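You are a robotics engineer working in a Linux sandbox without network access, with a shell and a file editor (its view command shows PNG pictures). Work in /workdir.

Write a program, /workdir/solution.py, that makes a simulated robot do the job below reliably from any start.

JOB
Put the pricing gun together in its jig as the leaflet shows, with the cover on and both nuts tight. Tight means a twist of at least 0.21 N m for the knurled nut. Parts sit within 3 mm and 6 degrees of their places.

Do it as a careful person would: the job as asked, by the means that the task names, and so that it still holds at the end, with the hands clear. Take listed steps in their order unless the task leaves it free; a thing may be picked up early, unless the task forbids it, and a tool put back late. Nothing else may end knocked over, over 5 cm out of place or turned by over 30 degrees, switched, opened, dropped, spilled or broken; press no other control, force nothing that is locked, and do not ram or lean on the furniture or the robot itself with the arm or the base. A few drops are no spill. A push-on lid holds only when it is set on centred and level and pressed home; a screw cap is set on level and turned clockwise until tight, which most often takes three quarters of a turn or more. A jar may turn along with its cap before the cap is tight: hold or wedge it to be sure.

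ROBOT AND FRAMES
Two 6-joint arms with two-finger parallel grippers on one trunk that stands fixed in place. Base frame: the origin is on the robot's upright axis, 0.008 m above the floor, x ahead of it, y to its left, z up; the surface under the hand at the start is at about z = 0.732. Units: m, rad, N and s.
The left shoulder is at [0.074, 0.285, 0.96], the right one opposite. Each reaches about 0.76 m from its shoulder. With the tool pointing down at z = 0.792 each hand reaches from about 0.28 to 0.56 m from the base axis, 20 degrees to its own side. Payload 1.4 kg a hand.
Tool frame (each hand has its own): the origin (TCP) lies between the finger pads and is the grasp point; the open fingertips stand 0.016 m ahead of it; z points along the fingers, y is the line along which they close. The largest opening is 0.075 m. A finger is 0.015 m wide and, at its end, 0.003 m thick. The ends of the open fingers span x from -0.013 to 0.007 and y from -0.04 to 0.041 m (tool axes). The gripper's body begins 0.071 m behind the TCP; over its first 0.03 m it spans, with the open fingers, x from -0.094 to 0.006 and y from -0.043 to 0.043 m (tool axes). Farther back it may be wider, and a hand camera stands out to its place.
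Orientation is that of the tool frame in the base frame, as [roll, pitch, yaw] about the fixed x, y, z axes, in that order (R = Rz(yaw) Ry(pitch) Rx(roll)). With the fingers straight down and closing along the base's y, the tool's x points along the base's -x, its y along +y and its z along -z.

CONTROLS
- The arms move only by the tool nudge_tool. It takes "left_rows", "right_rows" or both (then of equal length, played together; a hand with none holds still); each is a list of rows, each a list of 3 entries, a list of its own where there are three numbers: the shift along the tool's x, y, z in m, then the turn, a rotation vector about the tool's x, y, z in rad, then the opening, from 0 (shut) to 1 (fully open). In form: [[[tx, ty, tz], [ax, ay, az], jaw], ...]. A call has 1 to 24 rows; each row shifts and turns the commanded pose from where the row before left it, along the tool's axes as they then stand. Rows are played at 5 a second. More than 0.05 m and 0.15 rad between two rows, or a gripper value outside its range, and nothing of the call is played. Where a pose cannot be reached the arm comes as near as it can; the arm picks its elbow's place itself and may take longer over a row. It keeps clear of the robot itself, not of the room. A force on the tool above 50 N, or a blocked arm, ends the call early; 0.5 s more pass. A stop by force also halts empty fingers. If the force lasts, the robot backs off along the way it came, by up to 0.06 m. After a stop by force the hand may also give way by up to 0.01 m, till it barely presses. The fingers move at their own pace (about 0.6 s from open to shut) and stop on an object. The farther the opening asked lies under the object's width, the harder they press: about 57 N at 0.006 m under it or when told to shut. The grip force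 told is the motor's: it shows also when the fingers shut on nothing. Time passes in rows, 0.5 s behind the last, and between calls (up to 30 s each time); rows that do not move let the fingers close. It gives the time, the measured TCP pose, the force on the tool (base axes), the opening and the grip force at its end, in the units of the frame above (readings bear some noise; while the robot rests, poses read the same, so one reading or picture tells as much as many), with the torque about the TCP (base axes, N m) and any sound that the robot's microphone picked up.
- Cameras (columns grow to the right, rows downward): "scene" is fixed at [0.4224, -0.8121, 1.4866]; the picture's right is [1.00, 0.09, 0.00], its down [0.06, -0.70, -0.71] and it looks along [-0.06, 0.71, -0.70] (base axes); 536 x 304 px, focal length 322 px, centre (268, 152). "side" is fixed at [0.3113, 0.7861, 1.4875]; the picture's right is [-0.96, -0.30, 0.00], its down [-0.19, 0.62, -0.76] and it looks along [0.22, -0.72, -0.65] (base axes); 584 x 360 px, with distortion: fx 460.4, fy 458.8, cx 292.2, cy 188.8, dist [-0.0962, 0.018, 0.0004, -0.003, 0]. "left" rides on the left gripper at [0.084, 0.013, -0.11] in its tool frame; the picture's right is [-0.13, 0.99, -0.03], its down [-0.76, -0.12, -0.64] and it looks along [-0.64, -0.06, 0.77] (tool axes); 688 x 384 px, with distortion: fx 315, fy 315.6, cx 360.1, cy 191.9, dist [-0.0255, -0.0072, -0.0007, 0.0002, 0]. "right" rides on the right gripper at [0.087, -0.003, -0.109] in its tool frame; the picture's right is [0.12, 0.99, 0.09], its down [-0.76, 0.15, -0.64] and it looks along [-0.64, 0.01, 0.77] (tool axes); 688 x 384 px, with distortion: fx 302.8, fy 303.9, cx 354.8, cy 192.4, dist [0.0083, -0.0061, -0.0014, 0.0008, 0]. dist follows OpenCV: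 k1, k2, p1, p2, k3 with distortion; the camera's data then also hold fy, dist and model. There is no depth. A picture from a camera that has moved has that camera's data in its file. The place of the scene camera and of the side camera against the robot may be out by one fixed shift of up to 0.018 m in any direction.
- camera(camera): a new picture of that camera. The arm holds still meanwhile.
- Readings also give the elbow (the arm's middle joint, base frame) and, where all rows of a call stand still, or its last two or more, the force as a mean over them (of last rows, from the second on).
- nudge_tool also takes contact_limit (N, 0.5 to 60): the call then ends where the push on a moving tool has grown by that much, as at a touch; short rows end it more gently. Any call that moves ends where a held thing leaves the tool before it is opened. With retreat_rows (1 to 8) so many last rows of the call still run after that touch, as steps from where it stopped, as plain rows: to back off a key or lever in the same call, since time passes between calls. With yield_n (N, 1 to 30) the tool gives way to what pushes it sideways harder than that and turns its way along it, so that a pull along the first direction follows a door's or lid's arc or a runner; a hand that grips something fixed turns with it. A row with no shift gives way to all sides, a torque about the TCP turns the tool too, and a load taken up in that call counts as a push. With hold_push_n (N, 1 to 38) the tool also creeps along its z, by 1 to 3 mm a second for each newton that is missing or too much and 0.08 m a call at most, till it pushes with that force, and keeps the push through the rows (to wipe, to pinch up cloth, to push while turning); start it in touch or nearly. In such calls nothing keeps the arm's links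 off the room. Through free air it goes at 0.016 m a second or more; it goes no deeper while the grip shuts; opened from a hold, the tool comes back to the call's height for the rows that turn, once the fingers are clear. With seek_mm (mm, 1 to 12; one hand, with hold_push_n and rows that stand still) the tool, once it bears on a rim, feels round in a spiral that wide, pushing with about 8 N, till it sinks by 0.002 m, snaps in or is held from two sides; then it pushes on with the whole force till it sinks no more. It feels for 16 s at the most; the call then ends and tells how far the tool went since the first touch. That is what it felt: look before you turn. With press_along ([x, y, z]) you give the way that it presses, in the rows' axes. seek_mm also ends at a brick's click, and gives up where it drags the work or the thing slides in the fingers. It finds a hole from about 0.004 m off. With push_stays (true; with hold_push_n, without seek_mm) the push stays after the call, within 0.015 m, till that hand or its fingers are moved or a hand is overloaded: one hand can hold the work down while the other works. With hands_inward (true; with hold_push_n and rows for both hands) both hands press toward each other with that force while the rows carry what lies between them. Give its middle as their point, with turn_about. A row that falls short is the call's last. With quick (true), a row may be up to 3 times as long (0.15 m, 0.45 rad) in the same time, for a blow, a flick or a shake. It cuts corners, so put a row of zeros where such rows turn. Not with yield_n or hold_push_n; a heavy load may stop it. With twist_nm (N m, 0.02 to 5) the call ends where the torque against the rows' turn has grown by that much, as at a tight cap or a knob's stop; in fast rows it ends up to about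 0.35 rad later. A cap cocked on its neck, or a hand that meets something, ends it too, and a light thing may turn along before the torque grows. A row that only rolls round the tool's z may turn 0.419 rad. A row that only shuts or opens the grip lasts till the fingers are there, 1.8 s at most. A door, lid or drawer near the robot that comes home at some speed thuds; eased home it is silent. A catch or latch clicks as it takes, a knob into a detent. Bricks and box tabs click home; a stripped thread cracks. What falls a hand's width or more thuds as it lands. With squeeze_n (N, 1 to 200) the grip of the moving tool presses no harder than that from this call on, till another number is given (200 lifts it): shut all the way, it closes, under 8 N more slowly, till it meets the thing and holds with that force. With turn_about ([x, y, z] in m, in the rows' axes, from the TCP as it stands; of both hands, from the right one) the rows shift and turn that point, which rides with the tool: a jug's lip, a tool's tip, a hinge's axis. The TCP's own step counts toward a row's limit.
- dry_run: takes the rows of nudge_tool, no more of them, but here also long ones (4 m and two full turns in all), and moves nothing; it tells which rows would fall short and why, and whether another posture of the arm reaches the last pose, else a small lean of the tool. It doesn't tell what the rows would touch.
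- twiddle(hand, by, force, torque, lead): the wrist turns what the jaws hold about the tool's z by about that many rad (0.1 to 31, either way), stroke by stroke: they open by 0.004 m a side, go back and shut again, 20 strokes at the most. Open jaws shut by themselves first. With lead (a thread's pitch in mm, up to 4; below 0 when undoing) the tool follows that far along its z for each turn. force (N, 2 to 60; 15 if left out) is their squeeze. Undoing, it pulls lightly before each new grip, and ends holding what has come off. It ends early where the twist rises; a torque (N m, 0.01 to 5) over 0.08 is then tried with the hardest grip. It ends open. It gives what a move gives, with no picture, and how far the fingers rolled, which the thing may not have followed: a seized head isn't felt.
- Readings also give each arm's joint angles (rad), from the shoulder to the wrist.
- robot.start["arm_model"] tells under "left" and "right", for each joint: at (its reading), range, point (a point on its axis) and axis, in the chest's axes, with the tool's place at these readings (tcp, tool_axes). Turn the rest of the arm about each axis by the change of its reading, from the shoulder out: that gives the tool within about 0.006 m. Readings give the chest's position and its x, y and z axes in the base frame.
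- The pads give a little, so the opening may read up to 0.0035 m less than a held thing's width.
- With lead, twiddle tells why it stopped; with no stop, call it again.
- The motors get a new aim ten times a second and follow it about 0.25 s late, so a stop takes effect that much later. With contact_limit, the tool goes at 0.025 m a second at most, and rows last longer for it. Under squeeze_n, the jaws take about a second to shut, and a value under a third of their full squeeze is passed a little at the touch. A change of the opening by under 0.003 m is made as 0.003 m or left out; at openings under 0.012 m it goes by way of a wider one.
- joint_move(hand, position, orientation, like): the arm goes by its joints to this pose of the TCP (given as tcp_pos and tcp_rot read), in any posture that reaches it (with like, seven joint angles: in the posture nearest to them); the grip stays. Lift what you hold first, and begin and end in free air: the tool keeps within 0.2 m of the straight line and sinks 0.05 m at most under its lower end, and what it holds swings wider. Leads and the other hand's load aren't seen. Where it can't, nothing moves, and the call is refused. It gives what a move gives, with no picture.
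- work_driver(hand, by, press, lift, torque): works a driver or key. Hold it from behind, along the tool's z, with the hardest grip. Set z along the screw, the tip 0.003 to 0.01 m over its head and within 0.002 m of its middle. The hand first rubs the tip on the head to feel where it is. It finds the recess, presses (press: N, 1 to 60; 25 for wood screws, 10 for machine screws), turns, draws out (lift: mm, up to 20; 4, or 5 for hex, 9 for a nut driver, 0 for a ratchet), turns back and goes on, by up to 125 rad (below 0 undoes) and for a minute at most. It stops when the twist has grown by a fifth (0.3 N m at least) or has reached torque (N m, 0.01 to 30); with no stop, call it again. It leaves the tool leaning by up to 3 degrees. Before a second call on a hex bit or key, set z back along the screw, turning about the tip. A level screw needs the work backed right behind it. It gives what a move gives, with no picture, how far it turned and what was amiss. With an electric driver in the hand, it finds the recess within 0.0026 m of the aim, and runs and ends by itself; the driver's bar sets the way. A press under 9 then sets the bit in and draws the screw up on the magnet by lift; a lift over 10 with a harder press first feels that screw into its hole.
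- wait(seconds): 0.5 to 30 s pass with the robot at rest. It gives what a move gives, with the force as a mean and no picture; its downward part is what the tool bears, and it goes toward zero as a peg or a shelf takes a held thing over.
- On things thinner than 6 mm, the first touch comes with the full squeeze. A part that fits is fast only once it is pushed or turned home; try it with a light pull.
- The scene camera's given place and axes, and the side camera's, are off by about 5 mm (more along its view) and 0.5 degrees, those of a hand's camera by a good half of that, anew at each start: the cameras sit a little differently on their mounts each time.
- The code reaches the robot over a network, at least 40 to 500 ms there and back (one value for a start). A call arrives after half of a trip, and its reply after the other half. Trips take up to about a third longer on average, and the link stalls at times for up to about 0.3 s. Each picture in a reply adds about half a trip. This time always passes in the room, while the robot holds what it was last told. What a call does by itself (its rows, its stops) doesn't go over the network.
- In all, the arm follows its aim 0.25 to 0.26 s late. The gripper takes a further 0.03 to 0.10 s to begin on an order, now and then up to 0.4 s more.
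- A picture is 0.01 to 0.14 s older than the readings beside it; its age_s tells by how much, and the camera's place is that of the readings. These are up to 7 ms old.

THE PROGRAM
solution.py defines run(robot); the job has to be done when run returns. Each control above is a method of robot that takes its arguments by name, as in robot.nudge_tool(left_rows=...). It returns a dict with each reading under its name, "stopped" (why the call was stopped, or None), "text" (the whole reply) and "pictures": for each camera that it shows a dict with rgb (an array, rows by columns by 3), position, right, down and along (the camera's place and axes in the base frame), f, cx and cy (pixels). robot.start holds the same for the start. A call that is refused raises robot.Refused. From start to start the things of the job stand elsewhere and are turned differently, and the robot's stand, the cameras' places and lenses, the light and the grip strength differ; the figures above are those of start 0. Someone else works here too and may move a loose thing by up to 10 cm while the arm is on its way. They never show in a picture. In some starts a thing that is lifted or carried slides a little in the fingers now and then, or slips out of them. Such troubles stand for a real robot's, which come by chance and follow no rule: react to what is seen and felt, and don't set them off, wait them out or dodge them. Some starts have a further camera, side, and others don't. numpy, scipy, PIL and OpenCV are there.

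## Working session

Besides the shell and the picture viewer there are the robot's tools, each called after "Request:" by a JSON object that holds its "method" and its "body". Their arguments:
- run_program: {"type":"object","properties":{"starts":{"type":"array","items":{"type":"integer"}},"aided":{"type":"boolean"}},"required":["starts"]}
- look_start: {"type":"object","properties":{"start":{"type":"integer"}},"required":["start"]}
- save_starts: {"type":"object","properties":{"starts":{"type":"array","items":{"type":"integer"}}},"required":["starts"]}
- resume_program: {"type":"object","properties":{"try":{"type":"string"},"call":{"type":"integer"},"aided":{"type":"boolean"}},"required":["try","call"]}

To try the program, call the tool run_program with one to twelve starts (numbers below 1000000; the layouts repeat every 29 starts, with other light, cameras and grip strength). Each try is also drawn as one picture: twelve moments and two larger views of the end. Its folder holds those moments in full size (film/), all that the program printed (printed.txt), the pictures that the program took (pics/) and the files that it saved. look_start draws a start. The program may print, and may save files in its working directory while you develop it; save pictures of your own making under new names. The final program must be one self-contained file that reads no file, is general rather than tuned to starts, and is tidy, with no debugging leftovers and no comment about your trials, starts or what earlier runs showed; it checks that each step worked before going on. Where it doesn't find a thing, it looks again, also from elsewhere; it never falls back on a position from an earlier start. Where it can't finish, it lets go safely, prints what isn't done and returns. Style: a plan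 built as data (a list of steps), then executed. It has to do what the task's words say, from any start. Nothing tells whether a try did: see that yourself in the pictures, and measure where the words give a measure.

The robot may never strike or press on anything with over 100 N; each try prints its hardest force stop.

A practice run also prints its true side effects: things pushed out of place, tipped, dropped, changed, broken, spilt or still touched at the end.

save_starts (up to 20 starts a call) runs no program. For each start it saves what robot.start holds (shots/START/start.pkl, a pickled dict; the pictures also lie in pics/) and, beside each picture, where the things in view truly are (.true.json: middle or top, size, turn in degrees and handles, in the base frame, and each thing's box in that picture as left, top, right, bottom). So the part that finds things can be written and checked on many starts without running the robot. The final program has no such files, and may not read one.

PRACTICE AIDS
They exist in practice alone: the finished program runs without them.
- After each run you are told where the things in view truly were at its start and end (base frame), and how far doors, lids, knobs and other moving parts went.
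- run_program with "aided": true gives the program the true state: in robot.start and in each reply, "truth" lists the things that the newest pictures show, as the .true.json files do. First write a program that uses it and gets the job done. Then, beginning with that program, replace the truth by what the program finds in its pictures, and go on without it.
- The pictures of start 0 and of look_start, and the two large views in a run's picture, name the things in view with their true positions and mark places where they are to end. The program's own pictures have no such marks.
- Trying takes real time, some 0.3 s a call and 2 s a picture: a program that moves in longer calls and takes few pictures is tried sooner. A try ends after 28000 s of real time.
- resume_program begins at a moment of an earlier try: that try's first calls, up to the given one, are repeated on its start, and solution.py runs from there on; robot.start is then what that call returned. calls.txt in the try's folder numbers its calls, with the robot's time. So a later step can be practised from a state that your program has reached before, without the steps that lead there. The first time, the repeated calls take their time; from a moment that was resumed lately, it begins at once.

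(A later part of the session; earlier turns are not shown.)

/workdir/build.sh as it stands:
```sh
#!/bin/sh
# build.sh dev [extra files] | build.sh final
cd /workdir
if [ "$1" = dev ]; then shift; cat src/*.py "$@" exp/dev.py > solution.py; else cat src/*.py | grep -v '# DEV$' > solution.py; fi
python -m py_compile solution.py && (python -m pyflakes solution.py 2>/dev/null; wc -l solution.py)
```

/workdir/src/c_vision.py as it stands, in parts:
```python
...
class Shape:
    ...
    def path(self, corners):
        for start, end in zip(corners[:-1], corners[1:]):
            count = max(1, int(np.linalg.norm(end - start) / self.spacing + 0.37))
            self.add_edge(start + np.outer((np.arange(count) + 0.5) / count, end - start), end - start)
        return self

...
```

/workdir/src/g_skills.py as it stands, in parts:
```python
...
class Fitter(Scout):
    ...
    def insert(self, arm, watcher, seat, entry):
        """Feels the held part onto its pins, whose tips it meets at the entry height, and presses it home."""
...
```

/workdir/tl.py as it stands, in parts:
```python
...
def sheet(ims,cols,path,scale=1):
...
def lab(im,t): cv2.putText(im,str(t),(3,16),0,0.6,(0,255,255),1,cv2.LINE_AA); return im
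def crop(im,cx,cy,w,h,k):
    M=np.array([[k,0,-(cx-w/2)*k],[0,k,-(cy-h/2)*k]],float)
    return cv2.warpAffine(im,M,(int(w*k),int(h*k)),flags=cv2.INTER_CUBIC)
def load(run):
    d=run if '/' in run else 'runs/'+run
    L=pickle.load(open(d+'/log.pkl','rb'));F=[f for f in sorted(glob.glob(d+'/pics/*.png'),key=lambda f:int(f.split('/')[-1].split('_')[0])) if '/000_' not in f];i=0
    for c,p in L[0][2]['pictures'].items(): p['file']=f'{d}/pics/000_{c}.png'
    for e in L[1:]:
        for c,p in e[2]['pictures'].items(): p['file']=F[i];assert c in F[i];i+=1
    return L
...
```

```bash
cd /workdir && ./build.sh final && cp solution.py final_v2.py && md5sum solution.py && diff final_v1.py solution.py; grep -n "note(\|DEV\|_spy\|checkpoint\|open(" solution.py; awk 'length>120' solution.py | wc -l
```

```text
1965 solution.py
e6a8abfd84cbd1080ccba0e0cbbd219f  solution.py
781c781
<            shape=Shape(1.5).cylinder(0, 0, 8.7, 0, 4.3).cylinder(0, 0, 11.7, 4.3, NUT_HEIGHT))
---
>            shape=Shape(1.5).cylinder(0, 0, 6.85, 0, 4.25).cylinder(0, 0, 11.5, 4.25, NUT_HEIGHT))
1669a1670
> TRIGGER_SWING = 0.01
1900c1901
<             self.travel(arm, transfer.take, transfer.width + PICK_GAP)
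---
>             self.travel(arm, transfer.take, transfer.width + PICK_GAP + 2 * TRIGGER_SWING)
1935d1935
<     ("check the trigger", Fitter.straighten, (TRIGGER_LEAD,)),
1937c1937
<     ("check the trigger again", Fitter.straighten, (TRIGGER_SEAT,)),
---
>     ("set the trigger straight", Fitter.straighten, (TRIGGER_SEAT,)),
0
```

Request:
{"method": "run_program", "body": {"starts": [1063,1064,1065,1066,1067,1068,1069,1070,1071,1072,1073,1074]}}

```text
start 1063: the program ran to its end; ended at 492 s after 334 calls; force stops 0; side effects: none; picture: runs/033_start1063/film.png
truly, at the start (base frame, m): price label roll middle [0.597, -0.137, 0.751], turned -43.0 degrees; guide roller middle [0.508, -0.133, 0.751], turned 92.0 degrees; feed wheel middle [0.449, -0.133, 0.751], turned 164.0 degrees; ink roller middle [0.343, -0.041, 0.751], turned -120.0 degrees; print head middle [0.568, 0.306, 0.751], turned 168.0 degrees; trigger lever middle [0.622, 0.384, 0.751], turned 25.0 degrees; pricing gun cover middle [0.366, 0.339, 0.75], turned -155.0 degrees; knurled nut middle [0.429, -0.086, 0.747], turned 79.0 degrees; knurled nut middle [0.411, -0.022, 0.747], turned -34.0 degrees; pricing gun parts board middle [0.464, 0.086, 0.741], turned -94.0 degrees; pricing gun shell middle [0.525, 0.081, 0.76], turned -94.0 degrees; pen pot middle [0.513, -0.407, 0.781], turned -175.0 degrees
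truly, at the end (base frame, m): price label roll middle [0.563, 0.096, 0.755], turned -17.0 degrees; guide roller middle [0.566, 0.144, 0.755], turned 143.0 degrees; feed wheel middle [0.495, 0.147, 0.755], turned -152.0 degrees; ink roller middle [0.494, 0.188, 0.755], turned -67.0 degrees; print head middle [0.535, 0.171, 0.755], turned -94.0 degrees; trigger lever middle [0.502, 0.051, 0.755], turned -94.0 degrees; pricing gun cover middle [0.527, 0.08, 0.761], turned -94.0 degrees; knurled nut middle [0.546, -0.017, 0.777], turned -95.0 degrees; knurled nut middle [0.534, 0.133, 0.777], turned 164.0 degrees; pen pot middle [0.513, -0.407, 0.781], turned -175.0 degrees; pricing gun parts board middle [0.466, 0.086, 0.741], turned -94.0 degrees; pricing gun shell middle [0.527, 0.081, 0.76], turned -94.0 degrees
find the jig and the parts
lay the nuts ready
fit the print head
fit the ink roller
fit the feed wheel
fit the label roll
fit the guide roller
fit the trigger
put the cover on
screw on the nut at the head
  the nut takes a twist of 0.69 N m
screw on the nut at the handle
  the nut takes a twist of 0.46 N m
set the trigger straight
take the hands clear
The pricing gun is together, with both nuts tight.

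start 1064: the program ran to its end; ended at 513 s after 330 calls; force stops 0; side effects: none; picture: runs/033_start1064/film.png
truly, at the start (base frame, m): price label roll middle [0.604, -0.198, 0.753], turned -92.0 degrees; guide roller middle [0.445, -0.089, 0.753], turned 160.0 degrees; feed wheel middle [0.375, -0.1, 0.753], turned -154.0 degrees; ink roller middle [0.468, -0.205, 0.753], turned -27.0 degrees; print head middle [0.578, 0.279, 0.753], turned 20.0 degrees; trigger lever middle [0.494, 0.237, 0.753], turned -104.0 degrees; pricing gun cover middle [0.377, 0.132, 0.752], turned -88.0 degrees; knurled nut middle [0.46, -0.255, 0.75], turned 135.0 degrees; knurled nut middle [0.406, -0.268, 0.75], turned 144.0 degrees; pricing gun parts board middle [0.468, 0.018, 0.743], turned -85.0 degrees; pricing gun shell middle [0.528, 0.022, 0.762], turned -85.0 degrees
truly, at the end (base frame, m): price label roll middle [0.56, 0.043, 0.757], turned -68.0 degrees; guide roller middle [0.557, 0.09, 0.757], turned 162.0 degrees; feed wheel middle [0.487, 0.083, 0.757], turned -122.0 degrees; ink roller middle [0.481, 0.121, 0.757], turned 6.0 degrees; print head middle [0.523, 0.111, 0.757], turned -87.0 degrees; trigger lever middle [0.509, -0.01, 0.757], turned -85.0 degrees; pricing gun cover middle [0.529, 0.022, 0.763], turned -86.0 degrees; knurled nut middle [0.562, -0.069, 0.779], turned -75.0 degrees; knurled nut middle [0.527, 0.074, 0.779], turned -34.0 degrees; pricing gun parts board middle [0.469, 0.018, 0.743], turned -85.0 degrees; pricing gun shell middle [0.529, 0.022, 0.762], turned -85.0 degrees
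find the jig and the parts
lay the nuts ready
fit the print head
fit the ink roller
fit the feed wheel
fit the label roll
fit the guide roller
fit the trigger
put the cover on
screw on the nut at the head
  the nut takes a twist of 0.41 N m
screw on the nut at the handle
  the nut takes a twist of 0.51 N m
set the trigger straight
take the hands clear
The pricing gun is together, with both nuts tight.

start 1065: the program ran to its end; ended at 1392 s after 896 calls; force stops 0; side effects: none; picture: runs/033_start1065/film.png
truly, at the start (base frame, m): price label roll middle [0.494, -0.229, 0.765], turned -161.0 degrees; guide roller middle [0.589, -0.072, 0.76], turned -65.0 degrees; feed wheel middle [0.484, -0.147, 0.769], turned 163.0 degrees; ink roller middle [0.565, -0.038, 0.76], turned 32.0 degrees; print head middle [0.503, 0.374, 0.769], turned 107.0 degrees; trigger lever middle [0.392, 0.384, 0.769], turned -100.0 degrees; pricing gun cover middle [0.275, 0.25, 0.767], turned -92.0 degrees; knurled nut middle [0.494, -0.082, 0.765], turned -83.0 degrees; knurled nut middle [0.314, -0.184, 0.765], turned 11.0 degrees; pricing gun parts board middle [0.389, 0.12, 0.758], turned -89.0 degrees; pricing gun shell middle [0.45, 0.12, 0.777], turned -89.0 degrees
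truly, at the end (base frame, m): price label roll middle [0.483, 0.141, 0.773], turned -89.0 degrees; guide roller middle [0.482, 0.188, 0.773], turned -32.0 degrees; feed wheel middle [0.412, 0.185, 0.773], turned -76.0 degrees; ink roller middle [0.407, 0.225, 0.773], turned 57.0 degrees; print head middle [0.449, 0.213, 0.773], turned -89.0 degrees; trigger lever middle [0.427, 0.09, 0.773], turned -89.0 degrees; pricing gun cover middle [0.449, 0.12, 0.779], turned -89.0 degrees; knurled nut middle [0.452, 0.174, 0.795], turned -94.0 degrees; knurled nut middle [0.472, 0.138, 0.795], turned -140.0 degrees; pricing gun parts board middle [0.388, 0.12, 0.758], turned -89.0 degrees; pricing gun shell middle [0.45, 0.121, 0.777], turned -89.0 degrees
find the jig and the parts
lay the nuts ready
fit the print head
fit the ink roller
fit the feed wheel
  the fingers did not close on the feed wheel
fit the label roll
fit the guide roller
fit the trigger
put the cover on
screw on the nut at the head
  the nut is not on its seat
  the nut is nowhere to be seen
  the nut is nowhere to be seen
  the nut is nowhere to be seen
  the nut is nowhere to be seen
  the nut takes a twist of 0.43 N m
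  the nut is not down on the cover
  the nut takes a twist of 0.43 N m
screw on the nut at the handle
  there is no way to take the nut
  the nut is nowhere to be seen
  the nut is nowhere to be seen
  the nut is nowhere to be seen
  the nut is nowhere to be seen
  the nut is nowhere to be seen
  the nut is nowhere to be seen
  there is no way to take the nut
  the nut is nowhere to be seen
  the nut is nowhere to be seen
Not done: screw on the nut at the handle; set the trigger straight

start 1066: the program ran to its end; ended at 655 s after 382 calls; force stops 0; side effects: none; picture: runs/033_start1066/film.png
truly, at the start (base frame, m): price label roll middle [0.59, -0.178, 0.751], turned 109.0 degrees; guide roller middle [0.468, -0.19, 0.751], turned -116.0 degrees; feed wheel middle [0.492, -0.279, 0.743], turned -54.0 degrees; ink roller middle [0.539, -0.283, 0.743], turned -78.0 degrees; print head middle [0.574, 0.302, 0.751], turned -125.0 degrees; trigger lever middle [0.529, 0.415, 0.751], turned 151.0 degrees; pricing gun cover middle [0.369, 0.273, 0.75], turned -88.0 degrees; knurled nut middle [0.417, -0.245, 0.739], turned 110.0 degrees; knurled nut middle [0.386, -0.077, 0.748], turned 137.0 degrees; pricing gun parts board middle [0.444, 0.112, 0.741], turned -90.0 degrees; pricing gun shell middle [0.504, 0.111, 0.76], turned -90.0 degrees
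truly, at the end (base frame, m): price label roll middle [0.539, 0.128, 0.755], turned 175.0 degrees; guide roller middle [0.539, 0.174, 0.755], turned -95.0 degrees; feed wheel middle [0.47, 0.174, 0.755], turned 47.0 degrees; ink roller middle [0.467, 0.213, 0.755], turned 27.0 degrees; print head middle [0.508, 0.199, 0.755], turned -92.0 degrees; trigger lever middle [0.482, 0.08, 0.755], turned -91.0 degrees; pricing gun cover middle [0.505, 0.111, 0.761], turned -91.0 degrees; knurled nut middle [0.509, 0.162, 0.777], turned 97.0 degrees; knurled nut middle [0.529, 0.016, 0.777], turned 99.0 degrees; spray bottle middle [0.364, 0.617, 0.867], turned 169.0 degrees; pricing gun parts board middle [0.445, 0.112, 0.741], turned -90.0 degrees; pricing gun shell middle [0.505, 0.11, 0.76], turned -91.0 degrees
find the jig and the parts
lay the nuts ready
fit the print head
fit the ink roller
fit the feed wheel
fit the label roll
fit the guide roller
fit the trigger
put the cover on
screw on the nut at the head
  the nut takes a twist of 0.42 N m
screw on the nut at the handle
  the nut takes a twist of 0.42 N m
set the trigger straight
take the hands clear
The pricing gun is together, with both nuts tight.

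start 1067: the program ran to its end; ended at 464 s after 319 calls; force stops 0; side effects: none; picture: runs/033_start1067/film.png
truly, at the start (base frame, m): price label roll middle [0.565, -0.281, 0.759], turned 66.0 degrees; guide roller middle [0.471, -0.15, 0.761], turned 115.0 degrees; feed wheel middle [0.524, -0.374, 0.753], turned -17.0 degrees; ink roller middle [0.447, -0.28, 0.761], turned -114.0 degrees; print head middle [0.56, 0.258, 0.761], turned 119.0 degrees; trigger lever middle [0.443, 0.258, 0.761], turned -160.0 degrees; pricing gun cover middle [0.334, 0.105, 0.76], turned -88.0 degrees; knurled nut middle [0.595, -0.193, 0.749], turned -179.0 degrees; knurled nut middle [0.353, -0.275, 0.758], turned -62.0 degrees; pricing gun parts board middle [0.416, 0.026, 0.751], turned -93.0 degrees; pricing gun shell middle [0.477, 0.021, 0.77], turned -93.0 degrees; yellow t-shirt middle [0.709, -0.333, 0.779], its own corners (two of the hem, then the upper outer ends) [[0.626, -0.319, 0.744], [0.717, -0.306, 0.744], [0.72, -0.435, 0.743], [0.655, -0.256, 0.744]], the middle of its top edge [0.793, -0.407, 0.749], 17% lying open
truly, at the end (base frame, m): price label roll middle [0.512, 0.037, 0.765], turned 152.0 degrees; guide roller middle [0.515, 0.085, 0.765], turned 117.0 degrees; feed wheel middle [0.444, 0.088, 0.765], turned 11.0 degrees; ink roller middle [0.443, 0.128, 0.765], turned -72.0 degrees; print head middle [0.484, 0.112, 0.765], turned -95.0 degrees; trigger lever middle [0.452, -0.009, 0.765], turned -94.0 degrees; pricing gun cover middle [0.477, 0.02, 0.771], turned -94.0 degrees; knurled nut middle [0.483, 0.074, 0.787], turned 170.0 degrees; knurled nut middle [0.497, -0.077, 0.787], turned -10.0 degrees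; pen pot middle [0.482, 0.543, 0.791], turned 72.0 degrees; pricing gun parts board middle [0.416, 0.026, 0.751], turned -93.0 degrees; pricing gun shell middle [0.477, 0.021, 0.77], turned -94.0 degrees
find the jig and the parts
lay the nuts ready
fit the print head
  the print head lies otherwise than it seemed
fit the ink roller
fit the feed wheel
fit the label roll
fit the guide roller
fit the trigger
put the cover on
screw on the nut at the head
  the nut takes a twist of 0.48 N m
screw on the nut at the handle
  the nut takes a twist of 0.48 N m
set the trigger straight
take the hands clear
The pricing gun is together, with both nuts tight.

start 1068: the program ran to its end; ended at 502 s after 305 calls; force stops 0; side effects: none; picture: runs/033_start1068/film.png
truly, at the start (base frame, m): price label roll middle [0.552, -0.33, 0.751], turned 74.0 degrees; guide roller middle [0.435, -0.357, 0.754], turned -98.0 degrees; feed wheel middle [0.534, -0.251, 0.754], turned 166.0 degrees; ink roller middle [0.321, -0.294, 0.754], turned -1.0 degrees; print head middle [0.541, 0.16, 0.754], turned -15.0 degrees; trigger lever middle [0.399, 0.215, 0.754], turned 100.0 degrees; pricing gun cover middle [0.306, 0.094, 0.752], turned -91.0 degrees; knurled nut middle [0.472, -0.374, 0.75], turned 93.0 degrees; knurled nut middle [0.278, -0.379, 0.75], turned -79.0 degrees; pricing gun parts board middle [0.385, -0.053, 0.743], turned -91.0 degrees; pricing gun shell middle [0.448, -0.055, 0.762], turned -91.0 degrees; pen pot middle [0.529, -0.583, 0.783], turned 46.0 degrees; yellow t-shirt middle [0.691, -0.4, 0.771], its own corners (two of the hem, then the upper outer ends) [[0.608, -0.389, 0.736], [0.699, -0.372, 0.736], [0.706, -0.502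, 0.735], [0.635, -0.325, 0.735]], the middle of its top edge [0.778, -0.47, 0.741], 17% lying open
truly, at the end (base frame, m): price label roll middle [0.483, -0.038, 0.758], turned 101.0 degrees; guide roller middle [0.485, 0.012, 0.758], turned -90.0 degrees; feed wheel middle [0.412, 0.012, 0.758], turned -146.0 degrees; ink roller middle [0.409, 0.053, 0.758], turned 6.0 degrees; print head middle [0.452, 0.038, 0.758], turned -92.0 degrees; trigger lever middle [0.425, -0.087, 0.758], turned -90.0 degrees; pricing gun cover middle [0.448, -0.056, 0.764], turned -92.0 degrees; knurled nut middle [0.472, -0.155, 0.78], turned -164.0 degrees; knurled nut middle [0.452, -0.001, 0.78], turned 63.0 degrees; pricing gun parts board middle [0.385, -0.053, 0.743], turned -91.0 degrees; pen pot middle [0.529, -0.583, 0.783], turned 46.0 degrees; pricing gun shell middle [0.448, -0.056, 0.762], turned -92.0 degrees
find the jig and the parts
lay the nuts ready
fit the print head
fit the ink roller
fit the feed wheel
fit the label roll
fit the guide roller
fit the trigger
  the trigger is not where it was
put the cover on
screw on the nut at the head
  the nut takes a twist of 0.58 N m
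screw on the nut at the handle
  the nut takes a twist of 0.51 N m
set the trigger straight
take the hands clear
The pricing gun is together, with both nuts tight.

start 1069: the program ran to its end; ended at 456 s after 288 calls; force stops 0; side effects: none; picture: runs/033_start1069/film.png
truly, at the start (base frame, m): price label roll middle [0.294, -0.258, 0.758], turned 115.0 degrees; guide roller middle [0.457, -0.321, 0.749], turned -82.0 degrees; feed wheel middle [0.4, -0.134, 0.758], turned 30.0 degrees; ink roller middle [0.554, -0.068, 0.749], turned -89.0 degrees; print head middle [0.528, 0.271, 0.758], turned -8.0 degrees; trigger lever middle [0.418, 0.303, 0.758], turned -69.0 degrees; pricing gun cover middle [0.321, 0.196, 0.756], turned -96.0 degrees; knurled nut middle [0.482, -0.192, 0.754], turned 43.0 degrees; knurled nut middle [0.566, -0.207, 0.746], turned -49.0 degrees; pricing gun parts board middle [0.395, 0.053, 0.747], turned -94.0 degrees; pricing gun shell middle [0.454, 0.048, 0.766], turned -94.0 degrees
truly, at the end (base frame, m): price label roll middle [0.489, 0.063, 0.761], turned 89.0 degrees; guide roller middle [0.492, 0.11, 0.761], turned -27.0 degrees; feed wheel middle [0.423, 0.113, 0.761], turned 85.0 degrees; ink roller middle [0.422, 0.153, 0.761], turned -63.0 degrees; print head middle [0.462, 0.136, 0.761], turned -94.0 degrees; trigger lever middle [0.431, 0.019, 0.761], turned -93.0 degrees; pricing gun cover middle [0.455, 0.047, 0.767], turned -95.0 degrees; knurled nut middle [0.473, -0.048, 0.783], turned -11.0 degrees; knurled nut middle [0.461, 0.099, 0.783], turned -98.0 degrees; pricing gun parts board middle [0.395, 0.053, 0.747], turned -94.0 degrees; pricing gun shell middle [0.455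, 0.048, 0.766], turned -94.0 degrees; yellow t-shirt middle [0.685, -0.308, 0.776], its own corners (two of the hem, then the upper outer ends) [[0.602, -0.293, 0.741], [0.693, -0.281, 0.741], [0.694, -0.411, 0.74], [0.631, -0.23, 0.74]], the middle of its top edge [0.768, -0.383, 0.746], 17% lying open
find the jig and the parts
lay the nuts ready
fit the print head
fit the ink roller
fit the feed wheel
fit the label roll
fit the guide roller
fit the trigger
put the cover on
screw on the nut at the head
  the nut takes a twist of 0.41 N m
screw on the nut at the handle
  the nut takes a twist of 0.48 N m
set the trigger straight
take the hands clear
The pricing gun is together, with both nuts tight.

start 1070: the program ran to its end; ended at 919 s after 582 calls; force stops 0; side effects: none; picture: runs/033_start1070/film.png
truly, at the start (base frame, m): price label roll middle [0.468, -0.306, 0.748], turned 103.0 degrees; guide roller middle [0.459, -0.124, 0.756], turned 161.0 degrees; feed wheel middle [0.623, -0.206, 0.753], turned 161.0 degrees; ink roller middle [0.502, -0.191, 0.756], turned -104.0 degrees; print head middle [0.555, 0.362, 0.756], turned 139.0 degrees; trigger lever middle [0.551, 0.262, 0.756], turned -59.0 degrees; pricing gun cover middle [0.359, 0.165, 0.755], turned -110.0 degrees; knurled nut middle [0.499, -0.158, 0.753], turned -116.0 degrees; knurled nut middle [0.587, -0.125, 0.753], turned 44.0 degrees; pricing gun parts board middle [0.464, 0.079, 0.746], turned -91.0 degrees; pricing gun shell middle [0.525, 0.077, 0.765], turned -91.0 degrees
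truly, at the end (base frame, m): price label roll middle [0.56, 0.094, 0.76], turned 159.0 degrees; guide roller middle [0.561, 0.142, 0.76], turned -173.0 degrees; feed wheel middle [0.49, 0.142, 0.76], turned -149.0 degrees; ink roller middle [0.488, 0.182, 0.76], turned -58.0 degrees; print head middle [0.529, 0.167, 0.76], turned -92.0 degrees; trigger lever middle [0.502, 0.046, 0.76], turned -91.0 degrees; pricing gun cover middle [0.526, 0.076, 0.766], turned -92.0 degrees; knurled nut middle [0.549, -0.02, 0.782], turned 44.0 degrees; knurled nut middle [0.53, 0.129, 0.782], turned -111.0 degrees; pricing gun parts board middle [0.465, 0.079, 0.746], turned -91.0 degrees; pricing gun shell middle [0.526, 0.076, 0.765], turned -92.0 degrees
find the jig and the parts
lay the nuts ready
fit the print head
fit the ink roller
fit the feed wheel
  the feed wheel is not where it was
fit the label roll
fit the guide roller
fit the trigger
put the cover on
  the cover does not go on
  the cover does not go on
  the cover slipped out of the fingers
screw on the nut at the head
  the nut takes a twist of 0.40 N m
screw on the nut at the handle
  the fingers lost the nut
  the nut takes a twist of 0.51 N m
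set the trigger straight
take the hands clear
The pricing gun is together, with both nuts tight.

start 1071: the program ran to its end; ended at 548 s after 361 calls; force stops 0; side effects: none; picture: runs/033_start1071/film.png
truly, at the start (base frame, m): price label roll middle [0.327, -0.305, 0.752], turned 154.0 degrees; guide roller middle [0.314, -0.033, 0.761], turned 172.0 degrees; feed wheel middle [0.368, -0.07, 0.761], turned 96.0 degrees; ink roller middle [0.582, -0.127, 0.752], turned -58.0 degrees; print head middle [0.6, 0.27, 0.757], turned 134.0 degrees; trigger lever middle [0.429, 0.296, 0.761], turned -46.0 degrees; pricing gun cover middle [0.332, 0.19, 0.759], turned -104.0 degrees; knurled nut middle [0.456, -0.154, 0.757], turned -56.0 degrees; knurled nut middle [0.389, -0.268, 0.757], turned -117.0 degrees; pricing gun parts board middle [0.412, 0.054, 0.75], turned -94.0 degrees; pricing gun shell middle [0.471, 0.049, 0.769], turned -94.0 degrees
truly, at the end (base frame, m): price label roll middle [0.504, 0.064, 0.764], turned -131.0 degrees; guide roller middle [0.509, 0.111, 0.764], turned -161.0 degrees; feed wheel middle [0.44, 0.114, 0.764], turned 145.0 degrees; ink roller middle [0.439, 0.154, 0.764], turned -26.0 degrees; print head middle [0.479, 0.137, 0.764], turned -97.0 degrees; trigger lever middle [0.446, 0.021, 0.764], turned -95.0 degrees; pricing gun cover middle [0.471, 0.048, 0.77], turned -95.0 degrees; knurled nut middle [0.488, -0.047, 0.786], turned -83.0 degrees; knurled nut middle [0.478, 0.1, 0.786], turned -97.0 degrees; pen pot middle [0.544, 0.504, 0.791], turned 176.0 degrees; pricing gun parts board middle [0.411, 0.054, 0.75], turned -94.0 degrees; pricing gun shell middle [0.471,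 0.049, 0.769], turned -95.0 degrees
find the jig and the parts
lay the nuts ready
fit the print head
fit the ink roller
fit the feed wheel
fit the label roll
fit the guide roller
fit the trigger
put the cover on
screw on the nut at the head
  the nut takes a twist of 0.51 N m
screw on the nut at the handle
  the nut takes a twist of 0.43 N m
set the trigger straight
take the hands clear
The pricing gun is together, with both nuts tight.

start 1072: the program ran to its end; ended at 591 s after 388 calls; force stops 0; side effects: none; picture: runs/033_start1072/film.png
truly, at the start (base frame, m): price label roll middle [0.35, -0.231, 0.767], turned 44.0 degrees; guide roller middle [0.507, -0.323, 0.759], turned -152.0 degrees; feed wheel middle [0.322, -0.314, 0.759], turned 118.0 degrees; ink roller middle [0.499, -0.227, 0.767], turned -84.0 degrees; print head middle [0.577, 0.164, 0.759], turned 15.0 degrees; trigger lever middle [0.553, 0.278, 0.767], turned -125.0 degrees; pricing gun cover middle [0.288, 0.286, 0.766], turned 98.0 degrees; knurled nut middle [0.418, -0.202, 0.763], turned 40.0 degrees; knurled nut middle [0.383, -0.302, 0.755], turned 8.0 degrees; pricing gun parts board middle [0.394, 0.055, 0.757], turned -95.0 degrees; pricing gun shell middle [0.454, 0.049, 0.776], turned -95.0 degrees; yellow t-shirt middle [0.678, -0.311, 0.786], its own corners (two of the hem, then the upper outer ends) [[0.595, -0.294, 0.75], [0.687, -0.284, 0.75], [0.686, -0.413, 0.749], [0.626, -0.232, 0.75]], the middle of its top edge [0.76, -0.387, 0.755], 17% lying open; pen pot middle [0.689, 0.004, 0.797], turned 31.0 degrees
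truly, at the end (base frame, m): price label roll middle [0.489, 0.065, 0.771], turned 59.0 degrees; feed wheel middle [0.423, 0.116, 0.771], turned -129.0 degrees; print head middle [0.463, 0.139, 0.771], turned -92.0 degrees; trigger lever middle [0.429, 0.021, 0.771], turned -95.0 degrees; pricing gun cover middle [0.454, 0.049, 0.777], turned -95.0 degrees; knurled nut middle [0.471, -0.047, 0.792], turned -28.0 degrees; knurled nut middle [0.461, 0.101, 0.792], turned -61.0 degrees; pricing gun parts board middle [0.394, 0.055, 0.757], turned -94.0 degrees; pricing gun shell middle [0.454, 0.049, 0.776], turned -95.0 degrees; yellow t-shirt middle [0.678, -0.311, 0.786], its own corners (two of the hem, then the upper outer ends) [[0.595, -0.294, 0.75], [0.687, -0.284, 0.75], [0.686, -0.413, 0.749], [0.626, -0.232, 0.75]], the middle of its top edge [0.76, -0.387, 0.755], 17% lying open
find the jig and the parts
lay the nuts ready
fit the print head
fit the ink roller
fit the feed wheel
fit the label roll
fit the guide roller
  the guide roller lies otherwise than it seemed
fit the trigger
put the cover on
screw on the nut at the head
  the nut takes a twist of 0.45 N m
screw on the nut at the handle
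  the nut takes a twist of 0.41 N m
set the trigger straight
take the hands clear
The pricing gun is together, with both nuts tight.

start 1073: the program ran to its end; ended at 583 s after 333 calls; force stops 0; side effects: none; picture: runs/033_start1073/film.png
truly, at the start (base frame, m): price label roll middle [0.363, -0.187, 0.751], turned -55.0 degrees; guide roller middle [0.34, -0.393, 0.751], turned 67.0 degrees; feed wheel middle [0.381, -0.32, 0.751], turned -53.0 degrees; ink roller middle [0.553, -0.267, 0.751], turned -139.0 degrees; print head middle [0.599, 0.051, 0.748], turned 66.0 degrees; trigger lever middle [0.454, 0.132, 0.751], turned 66.0 degrees; pricing gun cover middle [0.287, 0.044, 0.75], turned -103.0 degrees; knurled nut middle [0.427, -0.279, 0.747], turned 95.0 degrees; knurled nut middle [0.571, -0.447, 0.739], turned 139.0 degrees; pricing gun parts board middle [0.422, -0.079, 0.741], turned -92.0 degrees; pricing gun shell middle [0.483, -0.083, 0.76], turned -92.0 degrees
truly, at the end (base frame, m): price label roll middle [0.519, -0.065, 0.755], turned -78.0 degrees; feed wheel middle [0.45, -0.016, 0.755], turned 14.0 degrees; ink roller middle [0.447, 0.025, 0.755], turned -103.0 degrees; print head middle [0.49, 0.01, 0.755], turned -92.0 degrees; trigger lever middle [0.46, -0.112, 0.755], turned -92.0 degrees; pricing gun cover middle [0.484, -0.082, 0.761], turned -93.0 degrees; knurled nut middle [0.505, -0.18, 0.777], turned -155.0 degrees; knurled nut middle [0.489, -0.029, 0.777], turned -42.0 degrees; pricing gun parts board middle [0.422, -0.078, 0.741], turned -92.0 degrees; pricing gun shell middle [0.484, -0.082, 0.76], turned -93.0 degrees
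find the jig and the parts
lay the nuts ready
fit the print head
fit the ink roller
fit the feed wheel
fit the label roll
fit the guide roller
fit the trigger
put the cover on
screw on the nut at the head
  the nut takes a twist of 0.44 N m
screw on the nut at the handle
  the nut takes a twist of 0.43 N m
set the trigger straight
take the hands clear
The pricing gun is together, with both nuts tight.

start 1074: the program ran to its end; ended at 566 s after 296 calls; force stops 0; side effects: none; picture: runs/033_start1074/film.png
truly, at the start (base frame, m): price label roll middle [0.459, -0.247, 0.761], turned -12.0 degrees; guide roller middle [0.45, -0.145, 0.761], turned -17.0 degrees; feed wheel middle [0.306, -0.24, 0.761], turned 8.0 degrees; ink roller middle [0.498, -0.317, 0.761], turned -20.0 degrees; print head middle [0.557, 0.242, 0.761], turned 150.0 degrees; trigger lever middle [0.469, 0.289, 0.761], turned 44.0 degrees; pricing gun cover middle [0.325, 0.164, 0.76], turned 67.0 degrees; knurled nut middle [0.377, -0.194, 0.757], turned 78.0 degrees; knurled nut middle [0.384, -0.333, 0.749], turned 145.0 degrees; pricing gun parts board middle [0.387, 0.023, 0.75], turned -95.0 degrees; pricing gun shell middle [0.449, 0.016, 0.77], turned -95.0 degrees
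truly, at the end (base frame, m): price label roll middle [0.485, 0.032, 0.765], turned 21.0 degrees; guide roller middle [0.49, 0.08, 0.765], turned 6.0 degrees; feed wheel middle [0.419, 0.086, 0.765], turned 1.0 degrees; ink roller middle [0.418, 0.127, 0.765], turned 112.0 degrees; print head middle [0.46, 0.109, 0.765], turned -96.0 degrees; trigger lever middle [0.423, -0.012, 0.765], turned -96.0 degrees; pricing gun cover middle [0.449, 0.017, 0.771], turned -95.0 degrees; knurled nut middle [0.465, -0.084, 0.787], turned -9.0 degrees; knurled nut middle [0.458, 0.07, 0.787], turned -4.0 degrees; pen pot middle [0.471, 0.507, 0.791], turned -57.0 degrees; pricing gun parts board middle [0.387, 0.023, 0.75], turned -95.0 degrees; pricing gun shell middle [0.449, 0.016, 0.77], turned -96.0 degrees; yellow t-shirt middle [0.666, -0.347, 0.779], its own corners (two of the hem, then the upper outer ends) [[0.583, -0.329, 0.743], [0.676, -0.32, 0.743], [0.673, -0.449, 0.743], [0.615, -0.267, 0.743]], the middle of its top edge [0.747, -0.424, 0.749], 17% lying open
find the jig and the parts
lay the nuts ready
fit the print head
fit the ink roller
fit the feed wheel
fit the label roll
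fit the guide roller
fit the trigger
put the cover on
screw on the nut at the head
  the nut takes a twist of 0.46 N m
screw on the nut at the handle
  the nut takes a twist of 0.50 N m
set the trigger straight
take the hands clear
The pricing gun is together, with both nuts tight.
```

```bash
cd /workdir; cat > exp/ua.py <<'E'
"""unaided runs: pictures by call number"""
import sys,glob,json;sys.path.insert(0,'/workdir')
from tl import *
def calls(run):
    C=[l.split() for l in open(f'runs/{run}/calls.txt')];F=[f for f in sorted(glob.glob(f'runs/{run}/pics/*.png'),key=lambda f:int(f.split('/')[-1].split('_')[0])) if '/000_' not in f]
    K=[c for c in C if c[3]=='camera'];assert len(K)==len(F),(len(K),len(F))
    return {int(c[0]):dict(json.load(open(f[:-3]+'json')),file=f,t=float(c[1]),hand=f.split('_')[-1][:-4]) for c,f in zip(K,F)}
def ufilm(run,a,b,cols=4,scale=.5,path='v/a.png'):
    P=calls(run);sheet([lab(cv2.imread(p['file']),k) for k,p in P.items() if a<=k<=b],cols,path,scale)
def uzoom(run,a,b,cols=5,c=(345,185),w=130,h=130,k=2.2,path='v/a.png',gamma=.6):
    P=calls(run);sheet([lab(crop((255*(cv2.imread(p['file'])/255)**gamma).astype(np.uint8),*c,w,h,k),i) for i,p in P.items() if a<=i<=b],cols,path)
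if __name__=='__main__':
    for k,p in calls(sys.argv[1]).items():
        if int(sys.argv[2])<=k<=int(sys.argv[3]): print(k,p['t'],p['hand'][0],np.round(np.array(p['position'])*1e3).astype(int),round(p['along'][2],2),end=' | ')
E
python exp/ua.py 033_start1065 170 290
```

```text
170 252.4 l [394 219 884] -0.7 | 172 255.6 l [393 218 940] -0.72 | 174 260.2 l [390 357 947] -0.76 | 176 261.7 l [386 351 911] -0.75 | 179 264.5 l [387 350 887] -0.76 | 181 267.9 l [431  52 952] -0.77 | 183 269.7 l [429  55 915] -0.78 | 185 271.6 l [430  56 900] -0.78 | 187 273.2 l [430  56 894] -0.78 | 189 276.1 l [428  55 948] -0.78 | 190 276.3 l [429  56 948] -0.78 | 193 283.4 l [304 301 941] -0.69 | 195 285.1 l [307 297 899] -0.69 | 198 288.2 l [306 297 873] -0.69 | 200 291.9 l [479 173 938] -0.68 | 202 294.8 r [ 356 -103  981] -0.76 | 204 296.8 r [ 356 -103  981] -0.76 | 206 297.9 r [ 356 -103  981] -0.76 | 208 299.9 r [ 356 -103  981] -0.76 | 210 302.2 r [ 356 -103  981] -0.76 | 213 310.9 l [ 279 -218  964] -0.86 | 215 312.7 l [ 269 -231  915] -0.87 | 222 319.1 l [ 271 -232  901] -0.87 | 224 322.9 l [403 133 956] -0.86 | 226 324.3 l [402 137 942] -0.87 | 228 325.4 l [403 139 943] -0.87 | 230 327.4 l [403 139 934] -0.87 | 232 330.6 l [404 138 935] -0.88 | 234 332.9 l [404 138 959] -0.88 | 236 337.5 l [395 191 969] -0.81 | 238 339.8 l [396 153 967] -0.82 | 240 343.1 l [419 221 966] -0.81 | 243 348.5 l [ 253  116 1054] -0.91 | 244 348.7 r [ 251 -124 1061] -0.91 | 246 351.0 l [ 381  107 1024] -0.62 | 247 351.2 r [ 377 -121 1026] -0.62 | 248 351.4 r [ 377 -121 1026] -0.62 | 250 353.4 l [ 413  256 1021] -0.64 | 251 353.6 r [ 404 -268 1028] -0.66 | 253 355.8 l [ 263  309 1054] -0.91 | 254 356.0 r [ 254 -312 1065] -0.92 | 257 364.8 r [ 239 -255  978] -0.84 | 260 372.1 l [385 195 969] -0.8 | 262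 375.2 l [387 148 968] -0.82 | 265 381.9 r [ 405 -362  980] -0.83 | 267 385.6 r [ 418 -348  905] -0.33 | 269 389.0 r [ 256 -162  979] -0.83 | 271 392.5 r [ 388 -157  973] -0.77 | 273 396.3 r [ 412 -188  899] -0.29 | 276 402.2 l [263 153 969] -0.81 | 278 405.6 l [397 144 962] -0.74 | 280 408.6 l [471 159 925] -0.43 | 282 412.4 l [263 354 967] -0.81 | 284 416.5 l [418 360 969] -0.81 | 286 420.6 l [422 341 897] -0.25 | 289 426.6 l [ 259  146 1057] -0.91 | 290 426.8 r [ 253 -157 1066] -0.92 | 
```

```bash
cd /workdir && python -c "
from exp.ua import *
uzoom('033_start1065',213,240,4,(345,180),150,130,2.3)
ufilm('033_start1065',234,243,2,.9,'v/b.png')"
```

```text
(no output)
```

View /workdir/v/a.png

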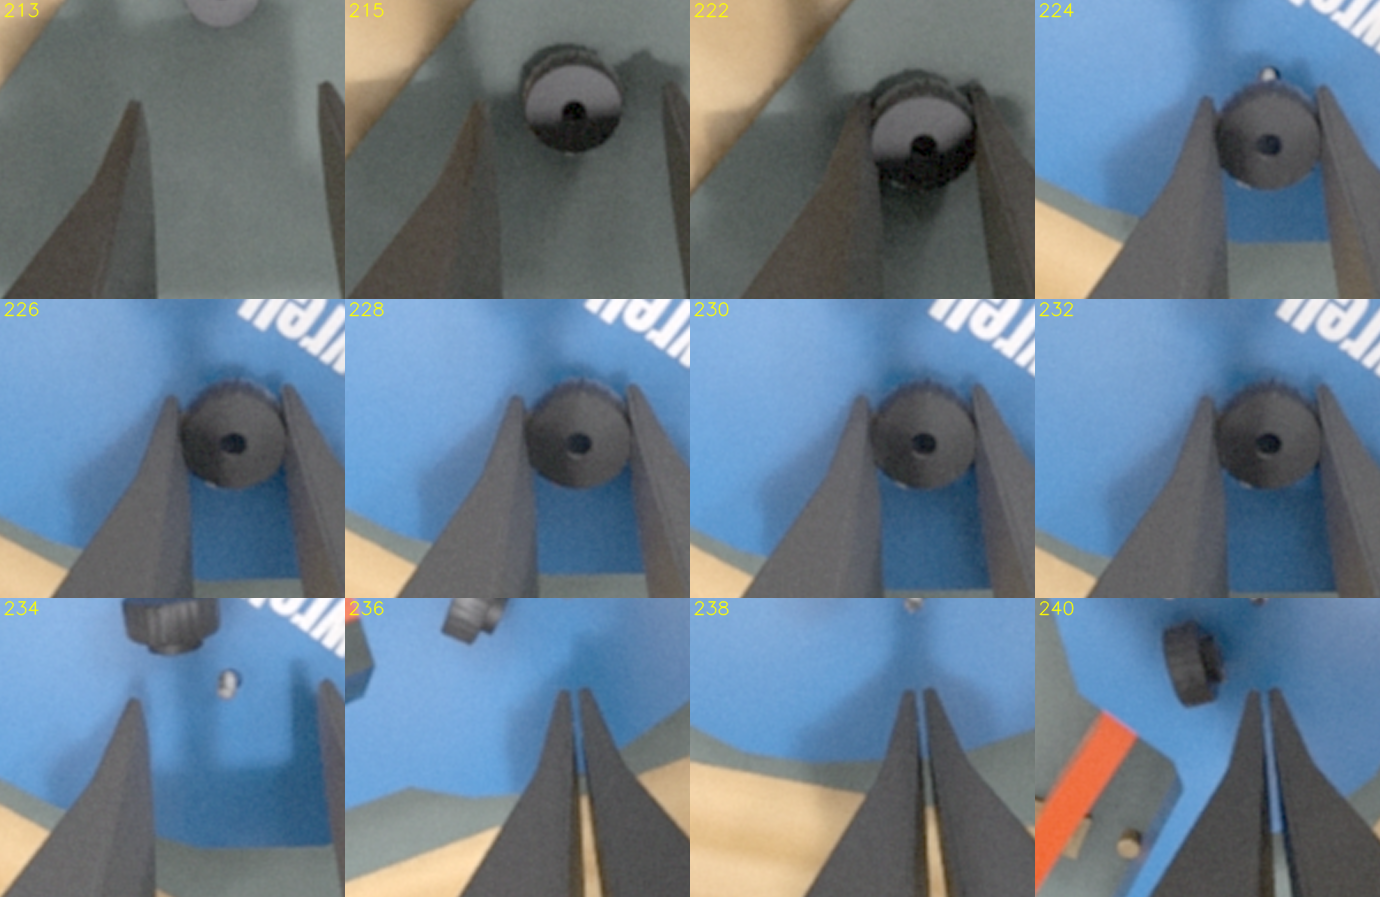

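View /workdir/v/b.png

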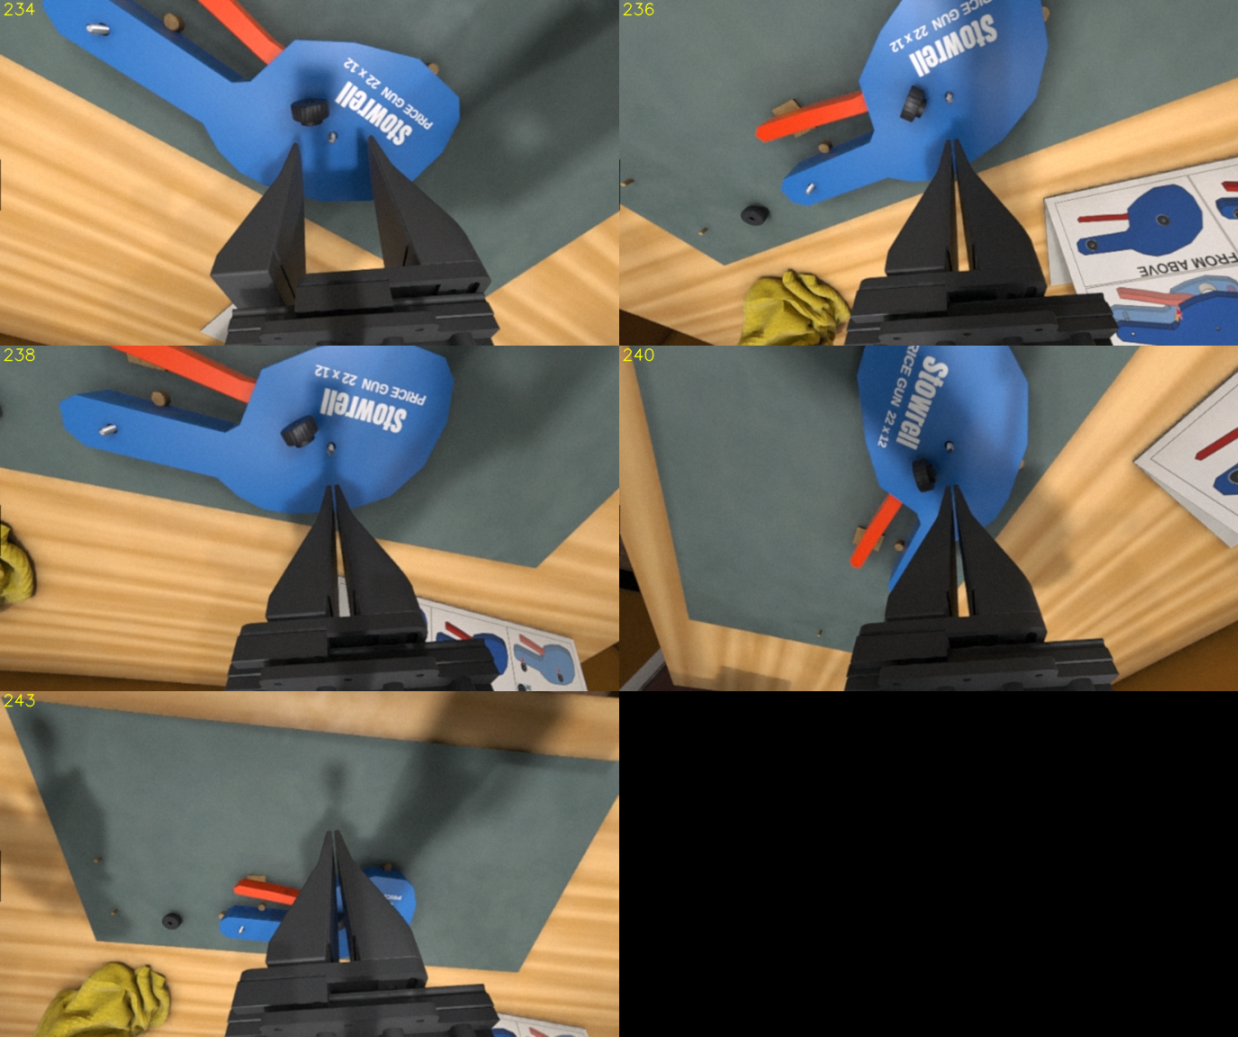

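Request:
{"method": "save_starts", "body": {"starts": [1065,1070]}}

```text
shots/1065: start.pkl, pics/000_scene.true.json, pics/000_right.true.json, pics/000_left.true.json, pics/000_side.true.json
shots/1070: start.pkl, pics/000_scene.true.json, pics/000_right.true.json, pics/000_left.true.json, pics/000_side.true.json
```

```bash
cd /workdir && md5sum solution.py final_v2.py; python exp/ua.py 033_start1065 0 60; echo; python exp/ua.py 033_start1070 150 420
```

```text
e6a8abfd84cbd1080ccba0e0cbbd219f  solution.py
e6a8abfd84cbd1080ccba0e0cbbd219f  final_v2.py
2 2.3 l [ 254  138 1057] -0.92 | 3 2.5 r [ 250 -143 1056] -0.9 | 5 4.8 l [ 381  150 1022] -0.63 | 6 4.9 l [ 381  150 1021] -0.63 | 7 5.1 r [ 378 -157 1021] -0.61 | 9 7.3 l [ 405  294 1021] -0.65 | 10 7.5 r [ 402 -303 1022] -0.64 | 11 7.6 r [ 402 -303 1022] -0.64 | 13 9.9 l [ 257  328 1054] -0.92 | 14 10.1 r [ 253 -333 1054] -0.9 | 17 16.6 l [361 176 983] -0.74 | 19 19.0 l [353 110 942] -0.69 | 21 22.3 l [382 265 917] -0.48 | 24 29.8 r [331   9 950] -0.52 | 26 32.2 r [437 -28 912] -0.44 | 28 35.9 r [281 119 900] -0.34 | 31 59.6 l [523 303 951] -0.76 | 33 61.3 l [524 298 912] -0.76 | 36 64.1 l [524 296 888] -0.76 | 39 75.2 l [445 295 944] -0.75 | 41 76.7 l [446 291 913] -0.76 | 43 78.8 l [446 291 897] -0.76 | 45 80.4 l [447 291 890] -0.76 | 47 83.3 l [445 291 944] -0.76 | 49 86.9 l [416  52 894] -0.31 | 51 89.1 l [456  27 848] -0.31 | 54 92.1 l [459  30 824] -0.31 | 56 96.7 l [278 244 891] -0.32 | 58 98.2 l [276 246 860] -0.34 | 60 100.0 l [279 244 846] -0.31 | 
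150 246.5 l [349  52 943] -0.74 | 152 248.7 l [360  61 900] -0.74 | 156 253.1 l [361  64 876] -0.74 | 157 253.5 l [361  64 876] -0.74 | 159 256.4 l [389 167 931] -0.75 | 161 258.3 l [389 169 897] -0.74 | 163 259.9 l [389 170 898] -0.73 | 165 262.4 l [390 171 884] -0.73 | 167 264.3 l [390 170 875] -0.73 | 169 267.1 l [389 170 932] -0.74 | 172 273.7 r [ 370 -317  934] -0.68 | 174 275.8 r [ 376 -317  888] -0.68 | 177 279.4 r [ 375 -316  867] -0.69 | 179 283.1 r [ 317 -112  934] -0.68 | 181 285.5 r [ 312 -110  878] -0.68 | 186 296.6 l [291  63 916] -0.62 | 188 298.9 l [315  66 873] -0.61 | 189 299.3 l [315  67 873] -0.62 | 192 302.7 l [316  68 852] -0.61 | 194 306.2 l [444 149 914] -0.61 | 196 308.3 l [441 148 875] -0.59 | 198 310.6 l [442 147 859] -0.59 | 200 312.5 l [442 147 851] -0.59 | 202 315.4 l [440 148 905] -0.6 | 204 318.8 l [356  -5 903] -0.54 | 206 320.9 l [379 -13 863] -0.54 | 210 325.4 l [377 -13 845] -0.53 | 212 329.1 l [441 195 898] -0.55 | 213 329.5 l [441 195 898] -0.55 | 215 331.5 l [443 197 869] -0.54 | 217 333.8 l [443 197 852] -0.53 | 219 335.8 l [444 196 845] -0.53 | 221 338.8 l [442 197 898] -0.54 | 223 342.2 l [466 392 930] -0.72 | 225 344.4 l [480 400 893] -0.71 | 228 347.4 l [481 399 871] -0.71 | 230 351.0 l [515 203 931] -0.7 | 232 352.9 l [515 206 900] -0.71 | 233 353.3 l [515 205 900] -0.71 | 235 355.6 l [518 206 885] -0.71 | 237 357.5 l [517 206 878] -0.71 | 239 360.4 l [516 206 927] -0.71 | 240 360.8 l [516 208 928] -0.71 | 241 361.2 l [516 208 928] -0.71 | 244 371.5 r [301 -77 863] -0.13 | 246 374.2 r [325 -22 819] -0.14 | 249 377.9 r [327 -20 795] -0.13 | 251 381.8 r [ 549 -115  861] -0.11 | 253 385.7 l [422 268 977] -0.82 | 255 387.8 l [422 268 977] -0.82 | 257 389.3 l [422 268 977] -0.82 | 259 391.0 l [422 268 977] -0.82 | 261 393.1 l [422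 268 977] -0.82 | 263 394.8 l [422 268 977] -0.82 | 265 398.4 l [422 268 977] -0.82 | 267 402.1 l [422 268 977] -0.82 | 271 409.9 r [322  46 861] -0.17 | 273 412.2 r [323  49 800] -0.15 | 274 412.5 r [323  49 800] -0.15 | 278 418.9 r [282  -6 858] -0.14 | 280 421.7 r [324  54 822] -0.13 | 281 422.1 r [323  54 822] -0.13 | 285 427.0 r [323  55 797] -0.14 | 287 430.6 r [ 550 -113  861] -0.11 | 289 434.3 l [419 268 974] -0.81 | 290 434.7 l [419 268 974] -0.81 | 292 436.6 l [419 268 974] -0.81 | 294 438.1 l [419 268 974] -0.81 | 296 440.5 l [419 268 974] -0.81 | 298 442.2 l [419 268 974] -0.81 | 300 446.0 l [419 268 974] -0.81 | 302 449.5 l [419 268 974] -0.81 | 306 457.1 r [320  47 857] -0.16 | 308 459.5 r [320  49 800] -0.14 | 312 466.6 r [247 -56 837] 0.03 | 314 470.4 r [319  50 799] 0.04 | 318 475.1 r [319  51 772] 0.04 | 322 485.3 l [ 261  166 1080] -0.95 | 323 485.7 r [ 252 -143 1069] -0.91 | 325 488.4 l [ 366  163 1042] -0.74 | 326 488.8 r [ 376 -156 1032] -0.63 | 328 491.2 l [ 388  304 1042] -0.76 | 329 491.7 r [ 402 -300 1030] -0.65 | 331 494.3 l [ 251  333 1082] -0.96 | 332 494.7 r [ 252 -331 1068] -0.91 | 335 504.1 r [436 -29 900] -0.4 | 337 506.1 r [451 -17 872] -0.4 | 344 513.5 r [453 -18 848] -0.4 | 346 517.2 r [ 323 -178  898] -0.48 | 348 519.5 r [ 321 -174  843] -0.46 | 354 533.8 l [493 122 862] -0.22 | 356 536.4 l [470  62 819] -0.22 | 359 539.9 l [470  61 791] -0.22 | 361 543.2 l [558 191 859] -0.24 | 362 543.5 l [558 191 859] -0.24 | 364 547.2 r [ 418 -166  971] -0.75 | 365 547.5 r [ 418 -166  971] -0.75 | 367 549.5 r [ 418 -166  971] -0.75 | 369 551.1 r [ 418 -166  971] -0.75 | 371 553.3 r [ 418 -166  971] -0.75 | 373 556.0 r [ 418 -166  971] -0.75 | 376 563.2 l [321 104 933] -0.74 | 378 565.3 l [338 110 891] -0.74 | 382 569.8 l [338 112 869] -0.74 | 384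 573.0 l [430 178 936] -0.73 | 386 574.7 l [426 175 911] -0.72 | 388 577.0 l [428 174 904] -0.71 | 390 580.6 l [431 175 904] -0.7 | 392 582.2 l [431 174 910] -0.7 | 394 584.5 l [428 176 901] -0.71 | 396 588.1 l [428 174 902] -0.72 | 398 590.7 l [428 175 927] -0.72 | 401 595.8 l [464  31 894] -0.55 | 405 603.6 l [464  25 875] -0.55 | 412 623.0 l [462  26 876] -0.55 | 
```

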